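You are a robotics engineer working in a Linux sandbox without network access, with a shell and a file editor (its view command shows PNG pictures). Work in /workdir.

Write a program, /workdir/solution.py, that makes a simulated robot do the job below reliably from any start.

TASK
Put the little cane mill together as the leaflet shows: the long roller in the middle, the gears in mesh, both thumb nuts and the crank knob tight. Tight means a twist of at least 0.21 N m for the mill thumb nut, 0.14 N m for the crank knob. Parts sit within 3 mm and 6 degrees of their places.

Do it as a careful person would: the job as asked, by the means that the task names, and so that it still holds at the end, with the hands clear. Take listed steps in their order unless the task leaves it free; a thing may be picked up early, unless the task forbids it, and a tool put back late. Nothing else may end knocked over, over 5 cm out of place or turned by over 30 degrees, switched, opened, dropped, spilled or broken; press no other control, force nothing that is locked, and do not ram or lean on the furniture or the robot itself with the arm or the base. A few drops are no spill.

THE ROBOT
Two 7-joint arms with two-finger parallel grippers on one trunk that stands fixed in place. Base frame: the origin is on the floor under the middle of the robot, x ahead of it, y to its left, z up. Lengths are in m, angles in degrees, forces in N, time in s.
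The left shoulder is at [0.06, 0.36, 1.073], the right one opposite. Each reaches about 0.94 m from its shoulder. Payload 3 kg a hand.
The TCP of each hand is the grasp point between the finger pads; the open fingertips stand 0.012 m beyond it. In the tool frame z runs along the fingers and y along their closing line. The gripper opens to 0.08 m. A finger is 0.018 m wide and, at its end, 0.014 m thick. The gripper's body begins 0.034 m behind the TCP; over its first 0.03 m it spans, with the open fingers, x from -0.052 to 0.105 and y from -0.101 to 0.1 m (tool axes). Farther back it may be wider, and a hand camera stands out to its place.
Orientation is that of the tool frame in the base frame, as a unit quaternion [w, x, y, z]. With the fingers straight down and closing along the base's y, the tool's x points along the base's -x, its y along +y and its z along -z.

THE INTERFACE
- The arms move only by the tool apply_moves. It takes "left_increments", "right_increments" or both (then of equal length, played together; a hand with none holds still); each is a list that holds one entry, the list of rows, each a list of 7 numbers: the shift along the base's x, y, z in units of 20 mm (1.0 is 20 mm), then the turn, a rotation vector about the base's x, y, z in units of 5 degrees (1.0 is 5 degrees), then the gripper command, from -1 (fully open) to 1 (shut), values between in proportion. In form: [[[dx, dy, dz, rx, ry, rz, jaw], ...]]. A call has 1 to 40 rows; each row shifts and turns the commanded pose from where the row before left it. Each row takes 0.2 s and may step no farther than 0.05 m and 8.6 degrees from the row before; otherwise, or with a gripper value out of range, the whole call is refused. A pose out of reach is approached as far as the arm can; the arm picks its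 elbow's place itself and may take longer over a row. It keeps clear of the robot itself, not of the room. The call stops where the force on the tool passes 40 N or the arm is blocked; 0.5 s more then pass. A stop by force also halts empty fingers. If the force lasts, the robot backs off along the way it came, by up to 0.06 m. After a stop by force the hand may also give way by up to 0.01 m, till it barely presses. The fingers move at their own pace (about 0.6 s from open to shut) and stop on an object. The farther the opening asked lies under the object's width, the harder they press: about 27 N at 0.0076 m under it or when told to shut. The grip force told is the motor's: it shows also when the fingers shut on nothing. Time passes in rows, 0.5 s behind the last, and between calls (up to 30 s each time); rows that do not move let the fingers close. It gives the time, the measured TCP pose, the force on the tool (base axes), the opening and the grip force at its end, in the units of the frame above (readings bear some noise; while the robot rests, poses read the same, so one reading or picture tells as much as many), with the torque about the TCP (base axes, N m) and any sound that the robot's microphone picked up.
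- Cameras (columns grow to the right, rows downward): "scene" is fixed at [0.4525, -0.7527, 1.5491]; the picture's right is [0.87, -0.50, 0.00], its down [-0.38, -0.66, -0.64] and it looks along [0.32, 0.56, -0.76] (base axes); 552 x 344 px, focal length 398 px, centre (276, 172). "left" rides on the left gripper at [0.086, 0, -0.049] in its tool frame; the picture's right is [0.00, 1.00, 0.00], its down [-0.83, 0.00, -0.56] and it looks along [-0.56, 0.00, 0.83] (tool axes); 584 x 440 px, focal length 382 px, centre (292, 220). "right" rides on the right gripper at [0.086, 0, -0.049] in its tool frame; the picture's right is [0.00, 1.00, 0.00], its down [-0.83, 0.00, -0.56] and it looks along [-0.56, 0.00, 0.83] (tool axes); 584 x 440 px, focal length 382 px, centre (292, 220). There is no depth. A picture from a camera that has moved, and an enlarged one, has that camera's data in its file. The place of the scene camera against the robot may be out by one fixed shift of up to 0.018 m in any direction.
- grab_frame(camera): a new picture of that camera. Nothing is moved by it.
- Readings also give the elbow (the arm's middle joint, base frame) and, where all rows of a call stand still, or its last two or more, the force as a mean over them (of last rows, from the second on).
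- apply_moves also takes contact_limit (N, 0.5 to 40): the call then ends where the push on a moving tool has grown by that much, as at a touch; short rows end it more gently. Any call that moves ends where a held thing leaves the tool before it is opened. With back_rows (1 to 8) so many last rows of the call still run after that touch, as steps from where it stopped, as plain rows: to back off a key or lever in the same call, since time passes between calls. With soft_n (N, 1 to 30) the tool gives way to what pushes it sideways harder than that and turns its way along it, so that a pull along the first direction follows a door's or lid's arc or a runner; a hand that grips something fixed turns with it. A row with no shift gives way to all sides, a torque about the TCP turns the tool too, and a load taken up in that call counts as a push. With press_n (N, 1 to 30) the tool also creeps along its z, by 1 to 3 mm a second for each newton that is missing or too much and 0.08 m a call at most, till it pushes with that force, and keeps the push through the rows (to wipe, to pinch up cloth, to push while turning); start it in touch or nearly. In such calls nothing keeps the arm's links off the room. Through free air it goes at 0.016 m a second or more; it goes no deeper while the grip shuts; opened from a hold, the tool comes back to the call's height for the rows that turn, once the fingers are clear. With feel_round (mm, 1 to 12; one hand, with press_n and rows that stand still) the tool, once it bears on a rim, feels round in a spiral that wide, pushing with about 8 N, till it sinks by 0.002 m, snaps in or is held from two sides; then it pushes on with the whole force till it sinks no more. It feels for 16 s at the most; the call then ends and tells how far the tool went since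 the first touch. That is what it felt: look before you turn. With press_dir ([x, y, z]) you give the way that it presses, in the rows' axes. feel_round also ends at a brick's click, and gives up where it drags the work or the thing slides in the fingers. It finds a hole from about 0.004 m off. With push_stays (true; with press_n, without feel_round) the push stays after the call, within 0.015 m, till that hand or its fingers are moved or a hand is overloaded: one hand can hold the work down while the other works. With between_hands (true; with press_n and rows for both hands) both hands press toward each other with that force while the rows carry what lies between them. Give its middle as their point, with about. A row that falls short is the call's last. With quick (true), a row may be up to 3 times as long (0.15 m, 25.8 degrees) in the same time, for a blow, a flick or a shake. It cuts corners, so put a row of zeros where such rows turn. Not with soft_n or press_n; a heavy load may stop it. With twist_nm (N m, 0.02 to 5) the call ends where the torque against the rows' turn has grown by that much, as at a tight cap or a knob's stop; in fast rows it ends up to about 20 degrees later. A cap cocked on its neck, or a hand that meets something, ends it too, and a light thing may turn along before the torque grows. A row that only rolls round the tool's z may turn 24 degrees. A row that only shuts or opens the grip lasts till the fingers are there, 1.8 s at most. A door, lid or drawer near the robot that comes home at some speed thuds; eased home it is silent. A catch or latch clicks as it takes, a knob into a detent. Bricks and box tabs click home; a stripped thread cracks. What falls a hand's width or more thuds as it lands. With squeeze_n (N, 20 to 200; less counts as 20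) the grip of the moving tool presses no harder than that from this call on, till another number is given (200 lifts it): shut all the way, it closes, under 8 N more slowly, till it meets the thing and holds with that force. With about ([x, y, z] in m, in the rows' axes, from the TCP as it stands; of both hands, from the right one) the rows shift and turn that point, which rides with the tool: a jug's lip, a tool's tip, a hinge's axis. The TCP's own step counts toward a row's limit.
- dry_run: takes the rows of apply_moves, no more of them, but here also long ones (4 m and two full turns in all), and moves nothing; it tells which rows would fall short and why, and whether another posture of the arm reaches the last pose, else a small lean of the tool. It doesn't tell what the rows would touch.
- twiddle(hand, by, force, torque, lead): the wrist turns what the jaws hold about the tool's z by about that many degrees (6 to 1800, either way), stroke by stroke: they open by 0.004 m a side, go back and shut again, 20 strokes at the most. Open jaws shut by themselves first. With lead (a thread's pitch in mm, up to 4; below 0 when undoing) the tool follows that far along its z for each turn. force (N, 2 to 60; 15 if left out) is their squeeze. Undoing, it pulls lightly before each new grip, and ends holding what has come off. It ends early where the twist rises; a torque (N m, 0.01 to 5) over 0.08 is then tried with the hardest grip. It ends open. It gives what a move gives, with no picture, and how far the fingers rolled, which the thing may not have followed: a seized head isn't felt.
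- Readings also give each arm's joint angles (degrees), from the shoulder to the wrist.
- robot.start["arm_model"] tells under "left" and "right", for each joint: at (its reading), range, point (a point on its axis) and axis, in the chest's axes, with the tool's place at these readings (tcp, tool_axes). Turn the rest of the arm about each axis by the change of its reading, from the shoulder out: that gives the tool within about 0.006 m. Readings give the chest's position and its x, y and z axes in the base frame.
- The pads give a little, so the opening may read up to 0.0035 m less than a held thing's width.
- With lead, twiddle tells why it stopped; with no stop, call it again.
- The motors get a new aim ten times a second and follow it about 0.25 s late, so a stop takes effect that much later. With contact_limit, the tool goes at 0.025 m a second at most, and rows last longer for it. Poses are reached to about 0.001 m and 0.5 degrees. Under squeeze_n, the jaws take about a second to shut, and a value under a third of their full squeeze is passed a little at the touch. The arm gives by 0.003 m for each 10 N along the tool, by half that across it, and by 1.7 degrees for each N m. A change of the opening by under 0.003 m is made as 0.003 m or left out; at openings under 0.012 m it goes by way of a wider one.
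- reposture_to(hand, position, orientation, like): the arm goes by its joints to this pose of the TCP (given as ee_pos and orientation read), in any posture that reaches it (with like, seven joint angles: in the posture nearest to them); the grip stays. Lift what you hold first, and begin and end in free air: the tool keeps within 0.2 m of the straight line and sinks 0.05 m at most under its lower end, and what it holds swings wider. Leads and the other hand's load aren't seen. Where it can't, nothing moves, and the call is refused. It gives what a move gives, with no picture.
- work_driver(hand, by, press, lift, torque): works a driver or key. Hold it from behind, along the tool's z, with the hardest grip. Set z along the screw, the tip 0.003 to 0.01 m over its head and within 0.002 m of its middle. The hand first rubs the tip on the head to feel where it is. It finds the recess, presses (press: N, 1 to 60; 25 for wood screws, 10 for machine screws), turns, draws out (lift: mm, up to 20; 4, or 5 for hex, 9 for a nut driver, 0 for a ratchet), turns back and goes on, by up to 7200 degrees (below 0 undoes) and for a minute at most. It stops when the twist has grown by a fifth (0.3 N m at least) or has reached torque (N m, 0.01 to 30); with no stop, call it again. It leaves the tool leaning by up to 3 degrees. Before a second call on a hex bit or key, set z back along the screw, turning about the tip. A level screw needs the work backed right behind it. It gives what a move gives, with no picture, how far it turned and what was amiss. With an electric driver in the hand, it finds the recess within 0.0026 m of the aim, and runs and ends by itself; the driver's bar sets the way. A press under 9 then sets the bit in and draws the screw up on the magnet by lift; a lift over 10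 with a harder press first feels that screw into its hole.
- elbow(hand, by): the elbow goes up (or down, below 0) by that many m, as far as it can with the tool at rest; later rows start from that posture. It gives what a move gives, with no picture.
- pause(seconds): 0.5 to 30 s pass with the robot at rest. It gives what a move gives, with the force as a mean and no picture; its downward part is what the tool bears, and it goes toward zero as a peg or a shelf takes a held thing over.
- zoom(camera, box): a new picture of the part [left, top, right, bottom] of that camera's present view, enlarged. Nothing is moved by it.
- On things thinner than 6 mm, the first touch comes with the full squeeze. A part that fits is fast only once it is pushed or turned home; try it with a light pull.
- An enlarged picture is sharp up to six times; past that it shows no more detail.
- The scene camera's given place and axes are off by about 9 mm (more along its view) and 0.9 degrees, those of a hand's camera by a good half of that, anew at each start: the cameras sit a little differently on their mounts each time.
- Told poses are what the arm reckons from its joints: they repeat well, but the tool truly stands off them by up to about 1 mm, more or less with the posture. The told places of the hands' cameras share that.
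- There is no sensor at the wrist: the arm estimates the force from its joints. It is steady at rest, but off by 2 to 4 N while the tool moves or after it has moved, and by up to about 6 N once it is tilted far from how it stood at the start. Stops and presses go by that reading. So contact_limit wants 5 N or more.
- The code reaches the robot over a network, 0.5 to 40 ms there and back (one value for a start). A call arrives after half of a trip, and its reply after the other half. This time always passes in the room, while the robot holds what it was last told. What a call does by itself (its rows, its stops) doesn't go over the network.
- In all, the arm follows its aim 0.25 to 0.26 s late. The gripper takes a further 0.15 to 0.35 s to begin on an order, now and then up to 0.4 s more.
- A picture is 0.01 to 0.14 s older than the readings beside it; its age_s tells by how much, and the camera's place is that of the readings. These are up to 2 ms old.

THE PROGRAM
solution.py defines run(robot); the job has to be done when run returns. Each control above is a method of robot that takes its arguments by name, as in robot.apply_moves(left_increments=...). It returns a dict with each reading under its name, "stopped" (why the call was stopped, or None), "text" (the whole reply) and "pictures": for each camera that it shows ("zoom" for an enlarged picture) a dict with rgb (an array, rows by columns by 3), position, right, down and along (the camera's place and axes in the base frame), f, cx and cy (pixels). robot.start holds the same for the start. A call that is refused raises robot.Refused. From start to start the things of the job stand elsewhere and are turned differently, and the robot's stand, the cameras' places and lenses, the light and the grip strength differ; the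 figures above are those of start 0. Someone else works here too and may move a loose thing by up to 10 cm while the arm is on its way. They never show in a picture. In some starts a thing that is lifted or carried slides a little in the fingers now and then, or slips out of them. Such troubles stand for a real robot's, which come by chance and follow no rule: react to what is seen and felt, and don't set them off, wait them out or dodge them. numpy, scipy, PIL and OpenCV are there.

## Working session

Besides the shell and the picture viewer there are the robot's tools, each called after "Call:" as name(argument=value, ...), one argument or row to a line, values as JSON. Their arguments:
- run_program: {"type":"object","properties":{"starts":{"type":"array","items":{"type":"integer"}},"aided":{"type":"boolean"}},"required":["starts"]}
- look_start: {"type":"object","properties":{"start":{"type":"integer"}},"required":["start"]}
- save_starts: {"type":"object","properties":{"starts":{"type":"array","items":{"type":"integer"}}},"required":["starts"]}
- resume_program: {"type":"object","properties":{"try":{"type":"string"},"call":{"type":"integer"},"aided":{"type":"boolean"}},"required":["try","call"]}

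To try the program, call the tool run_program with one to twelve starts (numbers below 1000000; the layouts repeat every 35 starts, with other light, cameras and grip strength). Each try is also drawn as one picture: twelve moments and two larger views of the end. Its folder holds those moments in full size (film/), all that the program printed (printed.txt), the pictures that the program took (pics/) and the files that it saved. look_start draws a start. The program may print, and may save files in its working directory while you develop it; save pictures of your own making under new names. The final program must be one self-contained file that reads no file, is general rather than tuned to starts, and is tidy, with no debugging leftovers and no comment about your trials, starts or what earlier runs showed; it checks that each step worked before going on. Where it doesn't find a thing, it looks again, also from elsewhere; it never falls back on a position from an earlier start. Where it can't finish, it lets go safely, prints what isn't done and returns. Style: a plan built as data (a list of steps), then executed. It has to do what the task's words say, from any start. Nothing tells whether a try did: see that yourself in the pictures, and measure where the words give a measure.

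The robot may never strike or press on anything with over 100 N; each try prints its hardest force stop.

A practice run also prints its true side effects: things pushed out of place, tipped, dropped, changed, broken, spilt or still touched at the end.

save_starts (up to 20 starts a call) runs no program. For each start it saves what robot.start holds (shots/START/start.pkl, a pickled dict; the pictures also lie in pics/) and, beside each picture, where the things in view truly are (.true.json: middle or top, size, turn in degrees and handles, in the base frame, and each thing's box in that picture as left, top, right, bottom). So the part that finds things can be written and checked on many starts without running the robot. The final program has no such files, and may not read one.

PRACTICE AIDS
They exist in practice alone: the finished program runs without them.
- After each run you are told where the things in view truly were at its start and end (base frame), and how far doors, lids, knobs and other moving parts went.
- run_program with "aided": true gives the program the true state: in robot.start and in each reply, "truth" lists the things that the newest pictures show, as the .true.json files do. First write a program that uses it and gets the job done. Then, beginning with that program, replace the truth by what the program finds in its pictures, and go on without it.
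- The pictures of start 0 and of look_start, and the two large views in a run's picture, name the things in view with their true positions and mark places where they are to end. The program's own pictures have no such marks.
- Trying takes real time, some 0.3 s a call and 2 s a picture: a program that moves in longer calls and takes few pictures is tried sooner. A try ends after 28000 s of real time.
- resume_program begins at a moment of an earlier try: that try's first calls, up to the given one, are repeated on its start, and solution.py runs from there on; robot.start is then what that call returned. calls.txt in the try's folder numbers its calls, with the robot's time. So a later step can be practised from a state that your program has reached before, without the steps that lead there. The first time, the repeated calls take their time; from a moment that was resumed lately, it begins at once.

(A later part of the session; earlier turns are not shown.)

```bash
cd /workdir; cat src/g_handling.py
```

```text
# ---------------------------------------------------------------- taking and placing

@dataclass
class Grip:
    """How a part is held: its width there, how high over its foot the fingertips end (mm),
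    the hand's yaws and tilts to choose from, and how far along the part the hand sits (mm)."""
    width: float
    tips: float
    yaws: tuple = (0,)
    tilts: tuple = (0, 10, 20, 30)
    along: float = 0

    def poses(self):
        """The tool's poses in the part's frame."""
        for yaw, tilt in itertools.product(self.yaws, self.tilts):
            height = self.tips + 12 * np.cos(np.radians(tilt)) + 9 * abs(np.sin(np.radians(tilt)))
            yield frame(np.array([self.along, 0, height]) * MM, tool_axes(yaw, tilt))


GRIPS = {
    BUSH: Grip(26, 11.5), SHORT_ROLLER: Grip(9.8, 107, tilts=(0, 12, 18, 24, 30)),
    LONG_ROLLER: Grip(9.8, 110, tilts=(0, 12, 18, 24, 30)), SPACER: Grip(20, 80),
    PLATE: Grip(40, 2.5, tilts=(0,), along=32), NUT: Grip(30, 3, tilts=(0,)),
    GEAR: Grip(47.3, 4, yaws=(15, 45, 75), tilts=(0, 10)), CRANK: Grip(24, 3, yaws=(0, -10, 10), tilts=(0, 10, 20)),
    KNOB: Grip(28, 7.5, tilts=(0,))}
GAP = 0.006  # between each open finger and the part
HOVER = 0.01  # between a carried part and what it goes onto


def turns(pose, period):
    """The poses in which a part with this period looks the same."""
    return [pose @ flat(0, 0, 0, yaw) for yaw in np.arange(0, 360, period or 15)]


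def awkwardness(hand, tool, width, obstacles):
    """How little the hand would like to come down to this pose: 0 is easy, from 10 on it can't be done."""
    strain = max(hand.strain(tool), hand.strain(shifted(tool, 0.1 * UP)) - 0.1)
    if strain > 0.95:
        return 20 + strain
    room = min(clearance(shifted(tool, height * UP), width, obstacles) for height in (0, 0.025, 0.06))
    twist = abs(hand.swing_and_yaw(tool)[1] - hand.middle_yaw(tool) + WRIST_MIDDLE * hand.side)
    return strain ** 2 + twist / 300 + 3 * max(0.0, 1 - room / 0.008) ** 2 + (10 if room < 0.0005 else 0)


def nearby(points, pose, radius=0.17):
    return points[np.linalg.norm(points[:, :2] - pose[:2, 3], axis=1) < radius]


def swivelled(tool, swivel):
    return frame(tool[:3, 3], turn('z', swivel) @ tool[:3, :3])


def opening_for(width, swivel):
    angle = np.radians(abs(swivel))
    return min(WIDEST, (width + 0.03 * np.sin(angle)) / np.cos(angle) + 2 * GAP)


def take(bench, hand, thing, tool, width, swivel=0):
    """Picks the part up with the tool at this pose in the part's frame, where it is that wide.

    With a swivel the hand comes down turned by so many degrees, and the closing fingers turn the part to suit.
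    """
    shape = thing.shape
    hand.jaws(opening_for(width, swivel))
    hover = shifted(swivelled(thing.pose @ tool, swivel), 0.04 * UP)
    bench.travel(hand, shifted(hover, max(0.0, thing.hull[:, 2].max() + 0.02 - hover[2, 3]) * UP))
    bench.forget(thing)
    view, others = hand.look(thing.hull), bench.mill + bench.loose
    seen, share = settle_alike(view, thing, (3, 3, 1.5, 0, 0, 4), (5, 5, 2, 0, 0, 6 if shape.period else 0), others)
    if share < 0.85:
        tipped, tipped_share = settle_freely(view, seen, others, 0.6)
        if tipped_share > max(share + 0.1, 0.7) and separation(seen, tipped) < 0.008:
            seen, share = tipped, tipped_share
    if share < CONVINCING:
        raise Trouble(f'the {shape.name} is no longer where it was')
    goal = swivelled(seen.pose @ tool, swivel)
    hand.home_in(shifted(goal, 0.022 * UP))
    if hand.go(goal, pace=0.005, contact_limit=9) and hand.position[2] > goal[2, 3] + 0.002:
        bench.snags.append(apply(hand.pose, np.array([(0, side * (hand.width / 2 + 0.011), 0.012) for side in (-1, 1)])))
        raise Trouble(f'the fingers met something beside the {shape.name}')
    bench.snags = []
    if not hand.closes_on(width):
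        raise Trouble(f'the fingers did not close on the {shape.name}')
    hand.hold(Thing(shape, hand.pose @ inverse(tool)) if swivel else seen)
    hand.rise(0.03, pace=0.008)


def gauge(hand, others):
    """Measures how the part sits in the fingers. Returns whether the picture showed that."""
    load = hand.load
    sideways = unit(np.cross(hand.pose[:3, 1], load.pose[:3, 2]))
    pivot = frame(hand.position, np.column_stack([sideways, np.cross(load.pose[:3, 2], sideways), load.pose[:3, 2]]))
    view = hand.look(load.hull)
    fits = [fit(view, [load], pivot, (2, 1, 2, 0.5, 2, 2), span, others) for span in ((1.5, 1, 1.5, 0, 2, 0), (8, 0, 8, 0, 15, 0))]
    motion, share = fits[int(fits[1][1] > fits[0][1] + 0.05)]
    if share > CONVINCING:
        hand.held = Thing(load.shape, inverse(hand.pose) @ motion @ load.pose)
    return share > CONVINCING


def lower(hand, seat, entry, until=-0.006):
    """Lowers the load from just over the entry till it bears. Returns how much it stays short of its seat."""
    goal = seat @ inverse(hand.held.pose)
    for limit in (9, 13):
        poses = [hand.aim]
        for height, pace in ((entry - 0.004, 0.002), (0.004, 0.004), (-0.006, 0.0015)):
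            height = max(height, until)
            if goal[2, 3] + height < poses[-1][2, 3] - 1e-4:
                poses += hand.stations(poses[-1], frame((*hand.aim[:2, 3], goal[2, 3] + height), hand.aim[:3, :3]), pace, 8)
        hand.play(poses[1:], contact_limit=limit)
        short = hand.position[2] - goal[2, 3]
        if not max(until, 0) + 0.003 < short < entry - 0.004:
            break
    return short


def feed(hand, seat, entry, until=-0.006):
    """Lowers the load. Where it stops on a rim, it is tried a little nearer to the camera and farther from it,
    which pictures tell least well, and then felt in. Returns whether it came down far enough."""
    enough = until + 0.003 if until > 0 else np.clip(0.35 * entry, 0.003, 0.0055)
    nearer = unit(hand.aim[:3, 0] * [1, 1, 0])
    short = lower(hand, seat, entry, until)
    for nudge in (1.2, -2.3, 1.1):
        if short >= enough:
            raised = shifted(hand.aim, 0.004 * UP)
            hand.go(raised, shifted(raised, nudge * MM * nearer), pace=0.004)
            short = lower(hand, seat, entry, until)
    for _ in range(3):
        if short >= enough:
            height = hand.position[2]
            hand.feel_round()
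            if hand.position[2] > height - 0.001:
                return False
            short = lower(hand, seat, entry, until)
    return -0.0045 < short < enough


def release(bench, hand):
    bench.last_seen = hand.load.middle
    hand.let_go(hand.width + 1.5 * GAP)
    hand.rise(0.045, pace=0.015)
```

```bash
cd /workdir; awk '$1>=895' runs/078_start53/log.txt | cut -c1-200 | head -150
```

```text
 897 1296.3    fit gauge gear 0.99 d [-0.2 -0.1  0. ] [ 0.1  0.  -0.1] [643.5 1.1 885.8 y-34.8 l0.3]
 897 1296.3    fit gauge gear 0.99 d [-0.2 -0.1  0. ] [ 0.1  0.  -0.1] [643.5 1.1 885.8 y-34.8 l0.3]
 897 1296.3    in hand [-0.5  0.2  1.5] w 47.0
 901 1301.1    lower short 12.8 dxy [-0.3  0.1] dF [1.2 0.5 1. ] [644.0 0.7 886.1 y10 t0]
 903 1305.3    lower short 0.3 dxy [-0.5  0.5] dF [-0.8 -0.3  0.9] [643.8 1.1 873.6 y10 t0]
 906 1308.0    fit check gear 0.99 d [-1.   0.1 -0.1] [-0.   0.1  0. ] [643.9 1.5 857.7 y-34.8 l0.1]
 906 1308.0 STEP 21 fit the crank at +0 mm, 142 mm up real 941
 912 1318.4    fit refit base 0.66 d [-0.2  0.1  0.3] [ 0.2 -0.6 -0.4] [682.1 -15.1 730.1 y158.4 l0.6]
 913 1318.4    turned long roller 0.93 [684.2 -15.6 751.2 y-114.7 l0.0] was [684.6 -15.3 752.1 y-115.3 l0.0]
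 913 1318.4 HOOK sag
 918 1325.0    fit <genexpr> crank 0.84 d [ 0.8  0.4 -0. ] [ 0.  -0.  -0.2] [789.7 -222.0 733.5 y-85.4 l0.0]
 918 1325.0    fit settle_freely crank 0.85 d [0.  0.1 1.1] [ 0.7  0.  -0. ] [789.8 -223.3 732.5 y-85.4 l0.7]
 918 1325.0    fit settle_freely crank 0.85 d [-0.  0.  0.] [ 0. -0.  0.] [789.8 -223.3 732.5 y-85.4 l0.7]
 921 1329.5    grip w 22.9 F 22 [789.8 -221.7 749.2 y-86 t24] J 20 65 -7 64 -20 58 114
 928 1338.6    fit gauge crank 0.41 d [-0.6  0.   1.9] [-0.  -2.2 -0.9] [684.2 -15.9 913.4 y-25.7 l1.9]
 928 1338.6    fit gauge crank 0.55 d [2.5 0.8 2. ] [-0.1  6.7  0.3] [685.1 -15.5 913.6 y-24.5 l7.0]
 928 1338.6    in hand [0. 0. 1.] w 22.9
 928 1338.6 TROUBLE fit the crank at +0 mm, 142 mm up: the crank does not sit well in the fingers
 931 1342.8    set down right from [684.2 -16.3 987.5 y-25 t0] to [789.3 -221.3 733.5 y-85.2 l0.0] [789.3 -221.3 749.5 y-85 t0] 0.008
 937 1358.2    fit gauge crank 0.43 d [ 1.5 -0.7 -1.2] [0.2 4.1 0.6] [788.4 -221.1 750.0 y-84.1 l4.4]
 937 1358.2    fit gauge crank 0.88 d [-1.5 -0.3  1.7] [-0.2 15.8  0.4] [788.0 -214.9 753.4 y-84.3 l16.1]
 937 1358.2    in hand [ 1.8 -0.3 -0.7] w 22.9
 941 1365.0    lower short 0.6 dxy [-0.1  0.2] dF [ 2.1 -0.1  2.9] [789.7 -223.0 748.9 y-86 t16]
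 951 1381.5    ranked 1 4 -> [('[789.3 -221.6 732.5 y-86.1 l1.4]', '5.0'), ('[789.3 -221.6 732.5 y-86.1 l1.4]', '5.0')]
 955 1396.6    ranked 2 3 -> [('[789.3 -221.6 733.1 y-85.7 l0.6]', '9.5'), ('[789.3 -221.6 733.1 y-85.7 l0.6]', '9.5')]
 955 1396.6    found crank [789.3 -221.6 733.1 y-85.7 l0.0] real 995
 960 1403.9    fit refit base 0.67 d [0.5 0.3 1.7] [ 0.  -0.6 -0.5] [681.3 -14.6 731.0 y158.4 l0.6]
 961 1403.9    turned long roller 0.95 [684.0 -15.7 751.7 y-114.7 l0.0] was [683.5 -15.5 753.0 y-114.8 l0.0]
 966 1410.2    fit <genexpr> crank 0.82 d [ 2.1  0.5 -1.8] [-0.  0.  0.] [790.0 -223.7 731.3 y-85.7 l0.0]
 966 1410.2    fit settle_freely crank 0.87 d [-0.   0.2 -0.4] [-1.7 -0.2 -0. ] [789.7 -222.4 732.5 y-85.6 l1.7]
 966 1410.2    fit settle_freely crank 0.88 d [ 0. -0. -0.] [-0. -0. -0.] [789.7 -222.3 732.5 y-85.6 l1.7]
 971 1416.2    grip w 23.3 F 22 [789.8 -222.8 746.5 y-76 t0] J 15 61 -5 72 6 47 84
 972 1417.5 HOOK rim [622.9 -239.3 746.0 y-88.3 l0.0]
 979 1428.2 TROUBLE fit the crank at +0 mm, 142 mm up: the crank slipped out of the fingers
 994 1450.2    ranked 1 4 -> [('[622.2 -235.7 734.0 y-89.0 l6.1]', '4.5'), ('[622.2 -235.7 734.0 y-89.0 l6.1]', '4.5')]
 999 1468.9    ranked 2 3 -> [('[622.0 -235.9 734.7 y-88.9 l5.8]', '8.8'), ('[622.0 -235.9 734.7 y-88.9 l5.8]', '8.8')]
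 999 1468.9    found crank [622.0 -235.9 734.7 y-88.9 l5.8] real 1046
1000 1468.9    ! dry_run {}  every row is in reach
1005 1477.9    fit <genexpr> crank 0.77 d [-0.   0.1 -0. ] [-0.  -0.   0.1] [622.1 -235.8 734.7 y-88.9 l5.8]
1005 1477.9    fit settle_freely crank 0.75 d [-0.  0. -0.] [-0.4  0.3  0.1] [622.0 -235.8 734.7 y-89.1 l5.8]
1005 1477.9    fit settle_freely crank 0.76 d [ 0.  0. -0.] [0. 0. 0.] [622.0 -235.8 734.7 y-89.1 l5.8]
1010 1483.6    grip w 20.4 F 22 [624.4 -313.4 769.5 y-28 t6] J 3 34 1 121 12 26 22
1011 1485.0    set down right from [624.3 -313.7 798.7 y-28 t6] to [628.0 -301.8 733.7 y-60.0 l0.0] [664.9 -365.7 776.0 y0 t0] 0.0
1015 1492.8    lower short -3.3 dxy [ 0.6 -0.6] dF [-0.6 -3.2  6.9] [665.5 -366.3 772.7 y0 t1]
1024 1501.3    ranked 1 4 -> [('[624.5 -300.9 733.8 y-58.5 l6.7]', '3.8'), ('[624.5 -300.9 733.8 y-58.5 l6.7]', '3.7')]
1028 1520.0    ranked 2 3 -> [('[624.4 -301.1 734.6 y-58.5 l5.7]', '8.8'), ('[624.4 -301.1 734.6 y-58.5 l5.7]', '8.8')]
1028 1520.0    found crank [624.4 -301.1 734.6 y-58.5 l5.7] real 1083
1031 1525.9    fit refit base 0.67 d [0.1 0.  1.2] [ 0.1 -0.5 -0.3] [682.1 -14.9 730.3 y158.5 l0.5]
1032 1525.9    turned long roller 0.97 [684.0 -15.4 751.4 y-114.6 l0.0] was [684.4 -15.6 752.3 y-114.6 l0.0]
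1037 1532.0    fit <genexpr> crank 0.77 d [0.7 0.2 0.1] [-0.   0.  -0.1] [624.9 -301.5 734.7 y-58.5 l5.7]
1037 1532.0    fit settle_freely crank 0.79 d [-0.1 -0.  -0.9] [-0.6  0.2 -0.4] [624.2 -300.8 735.5 y-58.6 l6.3]
1037 1532.0    fit settle_freely crank 0.79 d [ 0.  0. -0.] [-0.  0. -0.] [624.2 -300.8 735.5 y-58.6 l6.3]
1042 1537.7    grip w 23.3 F 22 [626.8 -303.5 751.3 y-49 t14] J 17 36 -12 124 -23 13 79
1048 1545.6    fit gauge crank 0.35 d [-2.4 -0.3  1.4] [ 0.5 -1.5  1. ] [682.6 -15.0 911.9 y-23.8 l1.9]
1048 1545.6    fit gauge crank 0.60 d [ 0.4 -0.7  8.2] [-0.6  5.3  1.4] [683.1 -15.9 918.9 y-23.4 l5.1]
1048 1545.6    in hand [ 1.6 -0.2  1.4] w 22.9
1048 1545.6 TROUBLE fit the crank at +0 mm, 142 mm up: the crank does not sit well in the fingers
1050 1548.8    set down right from [685.2 -15.0 987.5 y-15 t20] to [666.2 -271.4 734.0 y140.0 l1.3] [665.5 -271.3 750.8 y150 t21] 0.0
1056 1569.2    lower short 1.6 dxy [0.3 0.1] dF [-1.3  0.2  1.2] [665.8 -271.2 752.4 y150 t21]
1068 1588.2    ranked 1 3 -> [('[666.2 -271.8 734.9 y151.2 l5.6]', '3.7'), ('[666.2 -271.8 734.8 y151.1 l5.6]', '3.6')]
1072 1602.2    ranked 2 3 -> [('[666.4 -271.8 734.6 y150.7 l5.5]', '6.2'), ('[666.4 -271.8 734.6 y150.7 l5.5]', '6.2')]
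1072 1602.2    found crank [666.4 -271.8 734.6 y150.7 l5.5] real 1135
1077 1609.7    fit refit base 0.63 d [1.4 0.4 0.9] [-0.   0.2 -0.3] [682.9 -14.8 729.5 y158.5 l0.2]
1078 1609.7    turned long roller 0.93 [683.1 -15.0 751.5 y-115.1 l0.0] was [683.0 -15.0 751.5 y-114.7 l0.0]
1083 1615.8    fit <genexpr> crank 0.74 d [ 1.4 -0.5 -1. ] [ 0.  0. -0.] [665.4 -270.7 733.4 y150.6 l5.5]
1083 1615.8    fit settle_freely crank 0.84 d [-0.   0.3 -0.8] [-2.3  0.6 -0.3] [667.0 -271.8 735.3 y150.4 l7.8]
1083 1615.8    fit settle_freely crank 0.84 d [-0.  0.  0.] [-0.  0. -0.] [667.0 -271.8 735.3 y150.4 l7.8]
1088 1621.3    grip w 23.3 F 22 [665.5 -270.9 750.9 y140 t8] J -11 43 18 112 -42 26 -101
1093 1628.3    fit gauge crank 0.31 d [ 0.4 -0.1  0.7] [0.1 1.4 1.1] [683.3 -15.1 911.6 y156.1 l1.5]
1093 1628.3    fit gauge crank 0.46 d [ 0.6 -0.3  1.4] [ 0.1 12.8  0.6] [685.8 -16.6 912.7 y155.9 l12.9]
1093 1628.3    in hand [-0.4 -0.1  0.7] w 22.9
1093 1628.3 TROUBLE fit the crank at +0 mm, 142 mm up: the crank does not sit well in the fingers
1096 1632.2    set down right from [682.9 -15.5 986.2 y145 t0] to [694.3 -518.6 729.7 y10.0 l0.1] [694.0 -518.6 745.4 y-0 t0] 0.0
1102 1652.8    lower short 1.7 dxy [-0.5 -0.2] dF [ 0.  -0.7  1.7] [693.5 -518.8 747.1 y-0 t0]
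1112 1670.6    ranked 1 3 -> [('[691.8 -518.7 731.2 y0.4 l7.2]', '3.7'), ('[691.8 -518.7 731.2 y0.4 l7.2]', '3.7')]
1117 1688.3    ranked 2 3 -> [('[692.7 -518.8 730.6 y0.2 l5.5]', '7.3'), ('[692.7 -518.8 730.6 y0.2 l5.5]', '7.3')]
1117 1688.3    found crank [692.7 -518.8 730.6 y0.2 l5.5] real 1195
1121 1696.4    fit refit base 0.67 d [0.3 0.2 0.9] [-0.5 -0.1 -0.6] [683.8 -14.1 729.5 y158.3 l0.5]
1122 1696.4    turned long roller 0.97 [684.3 -15.6 751.3 y-114.8 l0.0] was [684.2 -15.7 751.5 y-115.3 l0.0]
1126 1702.8    fit <genexpr> crank 0.69 d [ 1.5  0.3 -1. ] [0. 0. 0.] [694.1 -518.5 729.5 y0.2 l5.5]
1126 1702.8    fit settle_freely crank 0.72 d [ 0.1  0.2 -0.5] [-1.  -0.6  0.4] [693.1 -518.5 730.4 y0.5 l6.6]
1126 1702.8    fit settle_freely crank 0.73 d [-0. -0. -0.] [ 0.  0. -0.] [693.1 -518.5 730.4 y0.5 l6.6]
1131 1708.6    grip w 23.3 F 22 [696.1 -519.5 746.3 y11 t5] J -21 46 6 103 -3 27 -24
1137 1717.5    fit gauge crank 0.30 d [-2.1 -0.8  0.1] [-0.3 -0.2 -1.6] [681.6 -16.1 911.0 y-26.7 l0.2]
1137 1717.5    fit gauge crank 0.50 d [1.  0.3 1.8] [ 0.1 14.3 -1.4] [680.9 -14.6 913.2 y-26.7 l14.3]
1137 1717.5    in hand [0.5 1.1 1.9] w 22.9
1137 1717.5 TROUBLE fit the crank at +0 mm, 142 mm up: the crank does not sit well in the fingers
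1139 1720.7    set down right from [684.1 -16.8 987.9 y-15 t10] to [633.5 -298.6 733.9 y-70.5 l1.2] [632.9 -299.5 750.9 y-60 t9] 0.0
1145 1738.5    lower short -0.8 dxy [-0.   0.3] dF [-0.3  0.2  1.8] [632.9 -299.2 750.1 y-60 t9]
1157 1756.1    ranked 1 4 -> [('[631.1 -297.0 733.7 y-60.4 l6.5]', '3.8'), ('[631.1 -297.0 733.7 y-60.4 l6.5]', '3.8')]
1161 1772.7    ranked 2 3 -> [('[631.4 -297.1 734.3 y-60.0 l5.6]', '9.1'), ('[631.4 -297.1 734.3 y-60.0 l5.6]', '9.0')]
1161 1772.7    found crank [631.4 -297.1 734.3 y-60.0 l5.6] real 1249
1166 1780.4    fit refit base 0.60 d [-0.3  0.6  0.6] [ 0.4  0.  -0.3] [683.6 -16.9 729.1 y158.5 l0.4]
1167 1780.4    turned long roller 0.98 [684.5 -16.1 751.4 y-115.4 l0.0] was [684.7 -16.0 751.1 y-114.6 l0.0]
1172 1786.3    fit <genexpr> crank 0.82 d [ 1.3 -0.4 -0.8] [-0. -0.  0.] [631.7 -298.3 733.4 y-60.0 l5.6]
1172 1786.3    fit settle_freely crank 0.83 d [-0.1 -0.   0.3] [ 0.4  0.1 -0.2] [631.8 -298.7 733.0 y-60.0 l5.3]
1172 1786.3    fit settle_freely crank 0.83 d [-0.  0.  0.] [-0.  0. -0.] [631.8 -298.7 733.0 y-60.0 l5.3]
1177 1791.9    grip w 23.3 F 22 [632.7 -299.3 749.7 y-70 t4] J 10 37 -3 118 -6 25 83
1181 1798.5    fit gauge crank 0.43 d [-1.   0.1 -0.5] [0.1 3.8 0.4] [682.8 -15.1 909.9 y-25.2 l3.8]
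1181 1798.5    fit gauge crank 0.71 d [ 1.5 -0.3  0.2] [ 0.2 16.3  2.3] [681.6 -14.8 911.2 y-22.9 l16.3]
1181 1798.5    in hand [-1.1 -0.6  1.4] w 22.9
1181 1798.5 TROUBLE fit the crank at +0 mm, 142 mm up: the crank does not sit well in the fingers
1199 1833.0    ranked 1 4 -> [('[700.0 -299.9 735.0 y0.5 l7.2]', '4.0'), ('[700.0 -299.9 735.0 y0.4 l7.2]', '3.9')]
1201 1850.2    ranked 2 3 -> [('[700.2 -300.0 734.9 y0.2 l5.5]', '6.9'), ('[700.2 -300.0 734.9 y0.2 l5.5]', '6.9')]
1201 1850.2    found crank [700.2 -300.0 734.9 y0.2 l5.5] real 1300
1206 1858.1    fit refit base 0.62 d [ 1.  -0.2  0.6] [-0.   0.1 -0.4] [683.2 -14.6 729.3 y158.4 l0.1]
1207 1858.1    turned long roller 0.93 [683.3 -14.6 751.6 y-115.1 l0.0] was [683.4 -14.9 751.3 y-115.5 l0.0]
1212 1866.5    fit <genexpr> crank 0.66 d [ 1.3  0.1 -2. ] [-0.  0.  0.] [701.3 -299.9 732.8 y0.2 l5.5]
1212 1866.5    fit settle_freely crank 0.73 d [-0.   0.3  0. ] [-1.2  0.2 -0.1] [700.5 -299.9 733.5 y0.1 l6.8]
1212 1866.5    fit settle_freely crank 0.74 d [0. 0. 0.] [-0. -0.  0.] [700.5 -299.9 733.5 y0.1 l6.8]
1217 1872.5    grip w 23.3 F 22 [703.7 -300.2 748.2 y-10 t6] J 3 47 3 97 -2 41 16
1223 1883.2    fit gauge crank 0.49 d [ 0.1 -0.2  1.1] [0.2 6.1 0.4] [684.4 -15.4 911.6 y155.2 l6.2]
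1223 1883.2    fit gauge crank 0.66 d [ 1.4 -0.1  1. ] [-0.1 13.6  2.6] [685.0 -15.7 911.9 y157.8 l13.7]
1223 1883.2    in hand [-0.4 -0.1 -0.7] w 22.9
1228 1891.2    lower short 11.8 dxy [0.9 1. ] dF [ 0.2 -1.1  0.7] [684.4 -13.7 897.3 y142 t14]
1231 1895.0    lower short 11.7 dxy [1.3 0. ] dF [-0.7  0.8  3.2] [684.8 -14.7 897.2 y142 t14]
1234 1898.8    lower short 11.6 dxy [-0.2  1.1] dF [-0.6  2.6  2.2] [683.3 -13.6 897.1 y142 t14]
1237 1902.5    lower short 11.5 dxy [0.9 0.9] dF [-1.1  0.2  1.5] [684.4 -13.8 897.0 y142 t14]
1238 1910.9    feel and): it sank and bears again, or is held from two side  tool went since the first touch: [-0.0021, -0.0039, 0.0001]
1243 1915.3    fit gauge crank 0.58 d [ 0.4 -0.3  0.1] [0.6 2.3 0.8] [683.7 -15.8 910.1 y155.7 l2.4]
1243 1915.3    fit gauge crank 0.58 d [ 4.  0. -3.] [ 0.2 14.7 -1.5] [683.1 -15.7 907.3 y153.7 l14.7]
1243 1915.3    in hand [-0.4 -0.1 -0.7] w 22.9
1243 1915.3 TROUBLE fit the crank at +0 mm, 142 mm up: the crank does not sit well in the fingers
1243 1915.3 FAILED
1243 1915.3 END real 1349
1245 1918.2    set down right from [684.3 -15.4 984.9 y142 t13] to [654.0 -370.8 734.6 y102.4 l4.5] [653.8 -369.9 748.9 y90 t9] 0.0
1251 1937.0    lower short -0.2 dxy [-0.4 -0.2] dF [-0.3 -0.3  1.1] [653.4 -370.1 748.7 y90 t9]
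```

```bash
cd /workdir; cat src/h_steps.py; cat src/p_plan.py
```

```text
# ---------------------------------------------------------------- the kinds of step

OFFSET_YAWS, SQUARE_YAWS = tuple(range(15, 360, 30)), (0, 90, 180, 270)
SEATED = (0.005, 0.005, 0.0035)  # how far off a seated part may appear; one that has missed its seat stands high


@dataclass
class Fit:
    """One part goes to its seat, x along the row and level over the table (mm).

    entry is the height over the seat at which it first meets the mill, onto the shape that it meets,
    mark the radius and the level of what it meets on that, and yaws the turns at which it may sit.
    """
    hand: str
    shape: Shape
    x: float
    level: float
    entry: float
    onto: Shape
    mark: tuple
    yaws: tuple = tuple(range(0, 360, 15))

    @property
    def name(self):
        return f'fit the {self.shape.name} at {self.x:+} mm, {self.level} mm up'

    def seat(self, bench, yaw=0):
        return bench.base @ flat(self.x * MM, 0, self.level * MM, yaw)

    def choices(self, bench):
        return self.yaws

    def hover(self, seat):
        return shifted(seat, (self.entry * MM + HOVER) * UP)

    def marked(self, bench):
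        return apply(bench.base, ring(self.mark[0], self.mark[1] + 0.5, self.x)[:, :3])

    def receiver(self, bench):
        """The fitted part that this one goes onto; None for the base."""
        return None if self.onto is BASE else bench.fitted_at([self.onto], 0 if self.onto is PLATE else self.x)

    def is_seated(self, bench, thing):
        off = inverse(self.seat(bench)) @ thing.pose
        return (np.abs(off[:3, 3]) < SEATED).all() and lean_of(off) < 9

    def note_seated(self, bench, pose):
        bench.fitted.append(Thing(self.shape, flat(self.x * MM, 0, self.level * MM, yaw_of(inverse(bench.base) @ pose))))

    def own(self, bench):
        """The part that this step has fitted, or None."""
        return next((part for part in bench.fitted if part.shape is self.shape
                     and np.abs(part.pose[:3, 3] / MM - (self.x, 0, self.level)).max() < 12), None)

    def review(self, bench):
        """Strikes the part off the mill if it stood free in the base and is now seen there from no side."""
        hand, part = bench.hands[self.hand], self.own(bench)
        if part and self.shape is not SPACER and part is bench.fitted_at([BUSH, *ROLLERS], self.x):
            thing = bench.placed(part)
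            for yaw in (0, 60, -60):
                bench.face(hand, thing.middle, 0.28, yaw)
                seen, share = settle_freely(hand.look(thing.hull), thing, bench.rest_of_mill(part), 0.6)
                if share > CONVINCING and separation(seen, thing) < 0.008:
                    return
            bench.fitted.remove(part)
            bench.last_seen = thing.middle

    def gather(self, bench):
        """Finds the parts of this shape that have gone astray and sets them right, unless one sits in the seat."""
        hand, searching = bench.hands[self.hand], True
        for _ in range(6):
            if searching and bench.misses(self.shape):
                hints = [shifted(self.seat(bench, yaw), share * self.entry * MM * UP)
                         for yaw in self.choices(bench)[:3 if self.shape.period else 1] for share in (0, 0.5, 1)]
                thing = search(bench, self.shape, hints)
                if thing and self.is_seated(bench, thing):
                    return self.note_seated(bench, thing.pose)
                searching = thing is not None
                bench.loose += [thing] if thing else []
            astray = [thing for thing in bench.known(self.shape) if not is_handy(bench, hand, thing)]
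            if not any(set_right(bench, thing) for thing in astray):
                break
        if not bench.known(self.shape):
            raise Lost(f'no {self.shape.name} is to be found')
        for thing in astray:
            if thing in bench.loose and (is_on_mill(bench, thing) or astray == bench.known(self.shape)):
                bench.forget(thing)
                raise Lost(f'the {self.shape.name} lies where no hand can set it right')

    def choose(self, bench, hand):
        """The part to take, the tool's pose on it and the yaw at which to seat it."""
        grip, mill = GRIPS[self.shape], bench.mill
        width = grip.width * MM + 2 * GAP
        there = nearby(bench.obstacles(), self.seat(bench))
        things = [thing for thing in bench.known(self.shape) if is_handy(bench, hand, thing)]

        def cost_of_seating(tool, yaw):
            seat = self.seat(bench, yaw)
            cost = awkwardness(hand, seat @ tool, width - GAP, there) + bench.whim()
            if cost < 10:
                camera = hand.camera_at(self.hover(seat) @ tool)
                for weight, points in ((6, Thing(self.shape, self.hover(seat)).top), (2, self.marked(bench))):
                    cost += weight * (1 - camera.unhidden(points, mill).mean())
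            return cost

        options = []
        for tool in grip.poses():
            seating, yaw = min((cost_of_seating(tool, yaw), yaw) for yaw in self.choices(bench))
            for thing in things:
                here = nearby(bench.obstacles(but=thing), thing.pose)
                options += [(seating + awkwardness(hand, pose @ tool, width, here) + 6 * (1 + tool[2, 2]) + bench.whim(),
                             thing, pose, tool, yaw) for pose in turns(thing.pose, self.shape.period)]
        if not options:
            raise Trouble(f'no {self.shape.name} is to be had')
        _, thing, thing.pose, tool, yaw = min(options, key=first)
        return thing, tool, yaw

    def sight(self, bench, hand, yaw):
        """Measures the mill from where the hand will bring the part. Returns the seat."""
        spot = np.array([self.x, 0, self.mark[1]])
        if bench.refit(hand.look(), (4, 4, 3, 0, 0, 1), spot) < 0.6 * CONVINCING:
            raise Trouble('the mill is not where it was')
        return self.sight_closely(bench, hand, yaw) if self.mark[0] < STUD else self.seat(bench, yaw)

    def sight_closely(self, bench, hand, yaw):
        part, mark = self.receiver(bench), self.marked(bench)
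        view = hand.look(mark, margin=0.012)
        motion, share = fit(view, [bench.placed(part) if part else bench.mill[0]], view.facing(mark.mean(0)),
                            (1, 1, 0.1, 0, 0, 0), (2, 2, 0, 0, 0, 0), bench.rest_of_mill(part), grain=0.3)
        return motion @ self.seat(bench, yaw) if share > 0.8 * CONVINCING else self.seat(bench, yaw)

    def insert(self, bench, hand, seat):
        return feed(hand, seat, self.entry * MM)

    def check(self, bench, hand, seat):
        thing = Thing(self.shape, seat)
        view, top = hand.look(thing.hull), self.shape.height * UP
        play = 12 if self.shape is CRANK else 0
        seen, share = settle(view, thing, (2, 2, 2, 1, 1, 3), (2, 2, 3, 0, 0, play), bench.mill)
        if share < CONVINCING:
            seen, share = settle_freely(view, seen, bench.mill, 0.6)
        if share < CONVINCING or lean_of(seen.pose) > 9 or (np.abs(apply(seen.pose, top) - apply(seat, top)) > SEATED).any():
            raise Trouble(f'the {self.shape.name} is not seen in its seat')

    def __call__(self, bench):
        hand, width = bench.hands[self.hand], GRIPS[self.shape].width * MM
        if not self.own(bench):
            self.gather(bench)
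        if self.own(bench):
            return
        thing, tool, yaw = self.choose(bench, hand)
        hand.jaws(width + 2 * GAP)
        bench.travel(hand, self.hover(self.seat(bench, yaw)) @ tool)
        seat = self.sight(bench, hand, yaw)
        take(bench, hand, thing, tool, width)
        for _ in range(3):
            bench.travel(hand, self.hover(seat) @ inverse(hand.held.pose))
            if not gauge(hand, bench.mill) or lean_of(hand.load.pose) > 15:
                raise Trouble(f'the {self.shape.name} does not sit well in the fingers')
            hand.home_in(self.hover(seat) @ inverse(hand.held.pose), pace=0.005, spin=3)
            if self.insert(bench, hand, seat):
                break
        else:
            raise Trouble(f'the {self.shape.name} does not go in')
        seat = flat(*seat[:3, 3], yaw_of(hand.load.pose))
        release(bench, hand)
        self.check(bench, hand, seat)
        self.note_seated(bench, seat)


@dataclass
class FitOnSquare(Fit):
    """The part goes onto a roller's square as that stands."""

    def choices(self, bench):
        return yaw_of(self.receiver(bench).pose) + np.array(SQUARE_YAWS)

    def sight_closely(self, bench, hand, yaw):
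        part, seat = self.receiver(bench), self.seat(bench, yaw)
        roller = bench.placed(part)
        view = hand.look(roller.hull[roller.hull[:, 2] > seat[2, 3] - 0.005])
        seen, share = settle_turned(view, roller, (1, 1, 0.5, 0, 0, 10), bench.rest_of_mill(part), 15)
        if share < CONVINCING:
            raise Trouble("the roller's square is not to be seen")
        bench.correct(part, seen)
        return flat(*seen.pose[:2, 3], seat[2, 3], yaw_of(seat) + wrap(yaw_of(seen.pose) - yaw_of(seat), 90))


@dataclass
class FitInMesh(FitOnSquare):
    """The gears go on in the order of x. Each is turned into mesh with the last one, and then drawn back
    as far as the roller's play goes, to leave room for the next."""

    def partners(self, bench):
        return [part for part in bench.fitted if part.shape is GEAR][-1:]

    def sight_closely(self, bench, hand, yaw):
        for part in self.partners(bench):
            gear = bench.placed(part)
            seen, share = settle(hand.look(gear.hull), gear, (1, 1, 0.5, 0, 0, 5), (1.5, 1.5, 0, 0, 0, 15),
                                 bench.rest_of_mill(part), 0.4)
            if share > CONVINCING:
                bench.correct(part, seen)
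        return super().sight_closely(bench, hand, yaw)

    def miss(self, bench, seat):
        """By how much a gear in this seat has to be turned to give the teeth most room."""
        other = bench.placed(self.partners(bench)[0]).pose
        bearing = np.degrees(np.arctan2(*(seat - other)[1::-1, 3]))
        return wrap(2 * bearing + 15 - yaw_of(other) - yaw_of(seat), 30)

    def mesh(self, bench, hand, seat):
        """Lowers the gear that is started on its square, turned and drawn aside in several ways till it goes down."""
        if not feed(hand, seat, self.entry * MM, GEAR.height - 0.001):
            return False
        miss, entry = self.miss(bench, seat), GEAR.height + 0.001
        for away, extra in ((1, 0), (0, 0), (1.6, 0), (0.7, 3), (0.7, -3), (1.4, 5), (1.4, -5)):
            aside = shifted(seat, away * MM * bench.base[:3, 0])
            beyond, wanted = (aside @ flat(0, 0, entry, yaw) @ inverse(hand.held.pose)
                              for yaw in (miss + extra + np.clip(miss, -5, 5), miss + extra))
            hand.go(frame((*hand.aim[:2, 3], wanted[2, 3]), hand.aim[:3, :3]), beyond, wanted, pace=0.004, spin=3)
            if abs(lower(hand, seat, entry)) < 0.0045:
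                return True
        raise Trouble('the gear does not go into mesh')

    def insert(self, bench, hand, seat):
        if not (self.mesh(bench, hand, seat) if self.partners(bench) else super().insert(bench, hand, seat)):
            return False
        if self.x < PITCH:
            hand.go(shifted(hand.pose, np.array([0, 0, 0.3 * MM]) - 1.5 * MM * bench.base[:3, 0]), pace=0.001)
        bench.correct(self.receiver(bench), hand.load)
        return True


@dataclass
class Tighten:
    """The part that rests on its thread is screwed down to its level (mm) with that pitch, and tightened (N m)."""
    hand: str
    shape: Shape
    x: float
    level: float
    pitch: float
    twist: float
    lift = 3.5

    @property
    def name(self):
        return f'tighten the {self.shape.name} at {self.x:+} mm'

    @property
    def opening(self):
        return GRIPS[self.shape].width * MM + 0.008

    def grip_point(self, place, level):
        return np.array([*place[:2], TABLE + level + (GRIPS[self.shape].tips + 12) * MM])

    def locate(self, bench, hand, yaw):
        """Looks at the part from just above. Returns where it is to be gripped once it is down, and how far that is."""
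        part = bench.fitted_at([self.shape], self.x)
        thing = bench.placed(part)
        hand.jaws(self.opening)
        bench.travel(hand, frame(self.grip_point(thing.pose[:3, 3], part.pose[2, 3] + 0.03), tool_axes(yaw)), margin=0.008)
        seen, share = settle(hand.look(thing.hull), thing, (1.5, 1.5, 3, 0, 0, 0), (4, 4, 9, 0, 0, 0), grain=0.4)
        if share < CONVINCING:
            raise Trouble(f'the {self.shape.name} is not on its thread')
        part.pose[2, 3] = max(seen.pose[2, 3] - TABLE, self.level * MM)
        return self.grip_point(seen.pose[:3, 3], self.level * MM), seen.pose[2, 3] - TABLE - self.level * MM

    def free_yaw(self, bench, hand):
        """The yaw about which the hand has most room to turn at the part."""
        spot = self.grip_point(apply(bench.base, [self.x * MM, 0, 0]), self.level * MM)
        obstacles = nearby(bench.obstacles(), frame(spot))
        obstacles = obstacles[obstacles[:, 2] > spot[2] + 0.01]
        middle = hand.middle_yaw(frame(spot, FINGERS_DOWN))
        return max(middle + np.arange(-90, 91, 10), key=lambda yaw: -abs(yaw - middle) * 1e-5 + min(
            clearance(frame(spot, tool_axes(yaw + extra)), None, obstacles) for extra in range(-30, 31, 10)))

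    def run_down(self, bench, hand):
        """Spins the part with a light grip till it sinks no more, held high so that the hand clears its neighbours."""
        before = np.inf
        for _ in range(9):
            spot, height = self.locate(bench, hand, self.free_yaw(bench, hand))
            if height < 0.002 and before - height < 0.0005:
                return
            hand.home_in(frame(spot + (max(height, 0) + self.lift * MM) * UP, hand.aim[:3, :3]), pace=0.008)
            stopped = hand.twiddle(np.clip((height / MM + 1) / self.pitch * 360, 400, 900), self.pitch)
            hand.rise(0.02)
            if stopped and height < 0.004:
                return
            before = height
        raise Trouble(f'the {self.shape.name} does not run down its thread')

    def stroke(self, hand, spot, start, end, spin):
        """Grips the part hard at one yaw, turns it to the other and lets go. Returns the twist that it bore there."""
        if hand.roll_to(start):
            raise Trouble(f'the hand met something beside the {self.shape.name}')
        hand.home_in(frame(spot, tool_axes(start)), pace=0.008)
        hand.jaws(0)
        if hand.width < self.opening - 0.014:
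            raise Trouble(f'the fingers did not close on the {self.shape.name}')
        hand.roll_to(end, spin)
        loaded = hand.torque[2]
        hand.jaws(self.opening)
        return loaded - hand.torque[2]

    def pull_tight(self, hand, spot, yaw):
        """Strokes so short that the pads' give bounds the twist, six to a rib of the knurling.

        The twist peaks once a rib and one reading may be well off, so the best two in a row count, as a mean over
        the ribs. Returns False if the part still runs free.
        """
        twists = []
        for rib in range(5):
            for end in yaw + np.arange(8, -22, -5):
                length = 4 + 48 * self.twist * min(1.0, 25 / hand.strength) ** 0.5
                twists.append(self.stroke(hand, spot, end + length, end, spin=2))
            if np.mean(twists[-6:]) < 0.04:
                return False
            around = np.reshape(twists, (-1, 6))[-3:].mean(0)
            peak = (around + np.roll(around, 1)).max() / 2
            if rib and peak > self.twist * (1.6, 1.3, 1.0, 0.85)[rib - 1]:
                return True
        raise Trouble(f'the {self.shape.name} does not get tight')

    def tighten(self, bench, hand):
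        yaw = self.free_yaw(bench, hand)
        tight = self.pull_tight(hand, self.locate(bench, hand, yaw)[0], yaw)
        hand.rise(0.05)
        return tight

    def __call__(self, bench):
        hand = bench.hands[self.hand]
        for _ in range(4):
            self.run_down(bench, hand)
            if self.tighten(bench, hand):
                return
        raise Trouble(f'the {self.shape.name} does not come to bear')


@dataclass
class TightenOnCrank(Tighten):
    """The crank would turn along, so it is brought round to that heading, where the other hand stands in its way."""
    heading: float = 120
    lift = 1

    def see_crank(self, bench, hand):
        part = bench.fitted_at([CRANK], 0)
        crank = bench.placed(part)
        view = bench.view_of(hand, crank.pose[:3, 3], 0.3)
        seen, share = settle_turned(view, crank, (2, 2, 1, 0, 0, 4), bench.rest_of_mill(part), 8)
        if share < 0.8 * CONVINCING:
            raise Trouble('the crank is not to be seen')
        bench.correct(part, seen)
        return seen.pose

    def bring_round(self, bench, hand):
        """Turns the crank by its knob till it points near the heading. Returns its pose."""
        for _ in range(12):
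            crank = self.see_crank(bench, hand)
            ahead = (yaw_of(crank) - self.heading + 25) % 360 - 25
            if ahead < 25:
                return crank
            yaw = self.free_yaw(bench, hand)
            spot, _ = self.locate(bench, hand, yaw)
            for _ in range(2):
                self.stroke(hand, spot, yaw + ahead / 4, yaw - ahead / 4, spin=8)
            hand.rise(0.05)
        raise Trouble('the crank does not come round')

    def tighten(self, bench, hand):
        helper = bench.other(hand)
        crank = self.bring_round(bench, hand)
        spot, _ = self.locate(bench, hand, yaw_of(crank))
        stop = frame(apply(crank, np.array([74, 0, 45]) * MM), tool_axes(yaw_of(crank) - 180, 55))
        before = stop @ frame(-0.09 * UP)
        helper.jaws(0.036)
        helper.move(before)
        if helper.go(stop, pace=0.005, contact_limit=8):
            raise Trouble("the fingers met the crank's handle")
        tight = self.pull_tight(hand, spot, hand.swing_and_yaw(hand.aim)[1])
        helper.jaws(0.05)
        helper.move(before, pace=0.015)
        hand.rise(0.05)
        return tight


# ---------------------------------------------------------------- the plan

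@dataclass
class Chore:
    """A step that is one action on the whole bench."""
    name: str
    action: object

    def __call__(self, bench):
        self.action(bench)


def get_to_know(name):
    def action(bench):
        hand = bench.hands[name]
        bench.find_tray(hand)
        bench.calibrate(hand)
        bench.survey(hand)
    return action


OUTER, STUDS = (-PITCH, PITCH), (-STUD, STUD)
PLAN = [
    Chore('look over the left tray', get_to_know('left')),
    Chore('look over the right tray', get_to_know('right')),
    Chore('draw the base within reach', draw_base_near),
    Chore('look for what has fallen over', find_the_fallen),
    *[Fit('left', BUSH, x, 20, 10, BASE, (11, 30)) for x in HOLES],
    *[Fit('left', SHORT_ROLLER, x, 22, 16, BUSH, (10, 38), OFFSET_YAWS) for x in OUTER],
    Fit('left', LONG_ROLLER, 0, 22, 16, BUSH, (10, 38), SQUARE_YAWS),
    *[Fit('right', SPACER, x, 18, 120, BASE, (3, 138)) for x in STUDS],
    Fit('right', PLATE, 0, 110, 61, BASE, (STUD, 138), (0, 180)),
    *[Fit('left', BUSH, x, 110, 36, PLATE, (11, 120)) for x in OUTER],
    Fit('left', BUSH, 0, 110, 61, PLATE, (11, 120)),
    *[step for x in STUDS for step in (Fit('right', NUT, x, 128, 10, BASE, (3, 138)),
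                                       Tighten('right', NUT, x, 120, pitch=1.25, twist=0.21))],
    FitInMesh('left', GEAR, -PITCH, 128, 18, SHORT_ROLLER, (5, 145)),
    FitInMesh('left', GEAR, 0, 128, 43, LONG_ROLLER, (5, 157)),
    FitInMesh('left', GEAR, PITCH, 128, 18, SHORT_ROLLER, (5, 145)),
    FitOnSquare('right', CRANK, 0, 142, 29, LONG_ROLLER, (5, 157)),
    Fit('right', KNOB, 0, 162, 8, LONG_ROLLER, (2, 170)),
    TightenOnCrank('right', KNOB, 0, 157, pitch=1.0, twist=0.14),
]
ATTEMPTS, LOSSES = 7, 3  # how often a step is tried, and how often with a part that is lost


# ---------------------------------------------------------------- carrying it out

def free_hands(bench):
    """Backs both hands off from whatever they were at, and sets down what they hold."""
    for hand in bench.hands.values():
        if not hand.held:
            hand.let_go(hand.width + 2 * GAP)
        hand.go(shifted(hand.aim, max(0.0, min(0.06, 1.0 - hand.position[2])) * UP), pace=0.01)
    for hand in bench.hands.values():
        if hand.held:
            (put_away if bench.setbacks < ATTEMPTS - 1 else lay_down)(bench, hand)


def mend(bench, steps):
    """Until the plate holds them, parts can be knocked out of the base.

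    Finds which were, from the top down since each hides those under it, and fits them again.
    """
    fits = [step for step in steps if isinstance(step, Fit)]
    for step in reversed(fits):
        if any(part.shape is PLATE for part in bench.fitted):
            return
        step.review(bench)
        if not step.own(bench):
            step.gather(bench)
    for step in fits:
        step(bench)


def carry_out(bench, step):
    """Tries the step till it works, with the bench put in order after each setback. Returns whether it did."""
    losses = 0
    for bench.setbacks in range(ATTEMPTS):
        try:
            if bench.setbacks:
                free_hands(bench)
            if bench.setbacks and bench.base is not None and step in PLAN:
                bench.find_base(bench.hands['right'])
                mend(bench, PLAN[:PLAN.index(step) + 1])
            step(bench)
            return True
        except Exception as trouble:
            print(f'{step.name}: {trouble}')
            if isinstance(trouble, Slip):
                bench.last_seen = trouble.place
            losses += isinstance(trouble, Lost)
            if losses == LOSSES:
                break
    return False


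def withdraw(bench):
    free_hands(bench)
    for hand in bench.hands.values():
        bench.park(hand)


def run(robot):
    bench = Bench(robot)
    to_do = list(PLAN)
    while to_do and carry_out(bench, to_do[0]):
        to_do.pop(0)
    last = Chore('take the hands clear', withdraw)
    if not carry_out(bench, last):
        to_do.append(last)
    print('Not done: ' + '; '.join(step.name for step in to_do) if to_do else 'The mill is put together.')
```

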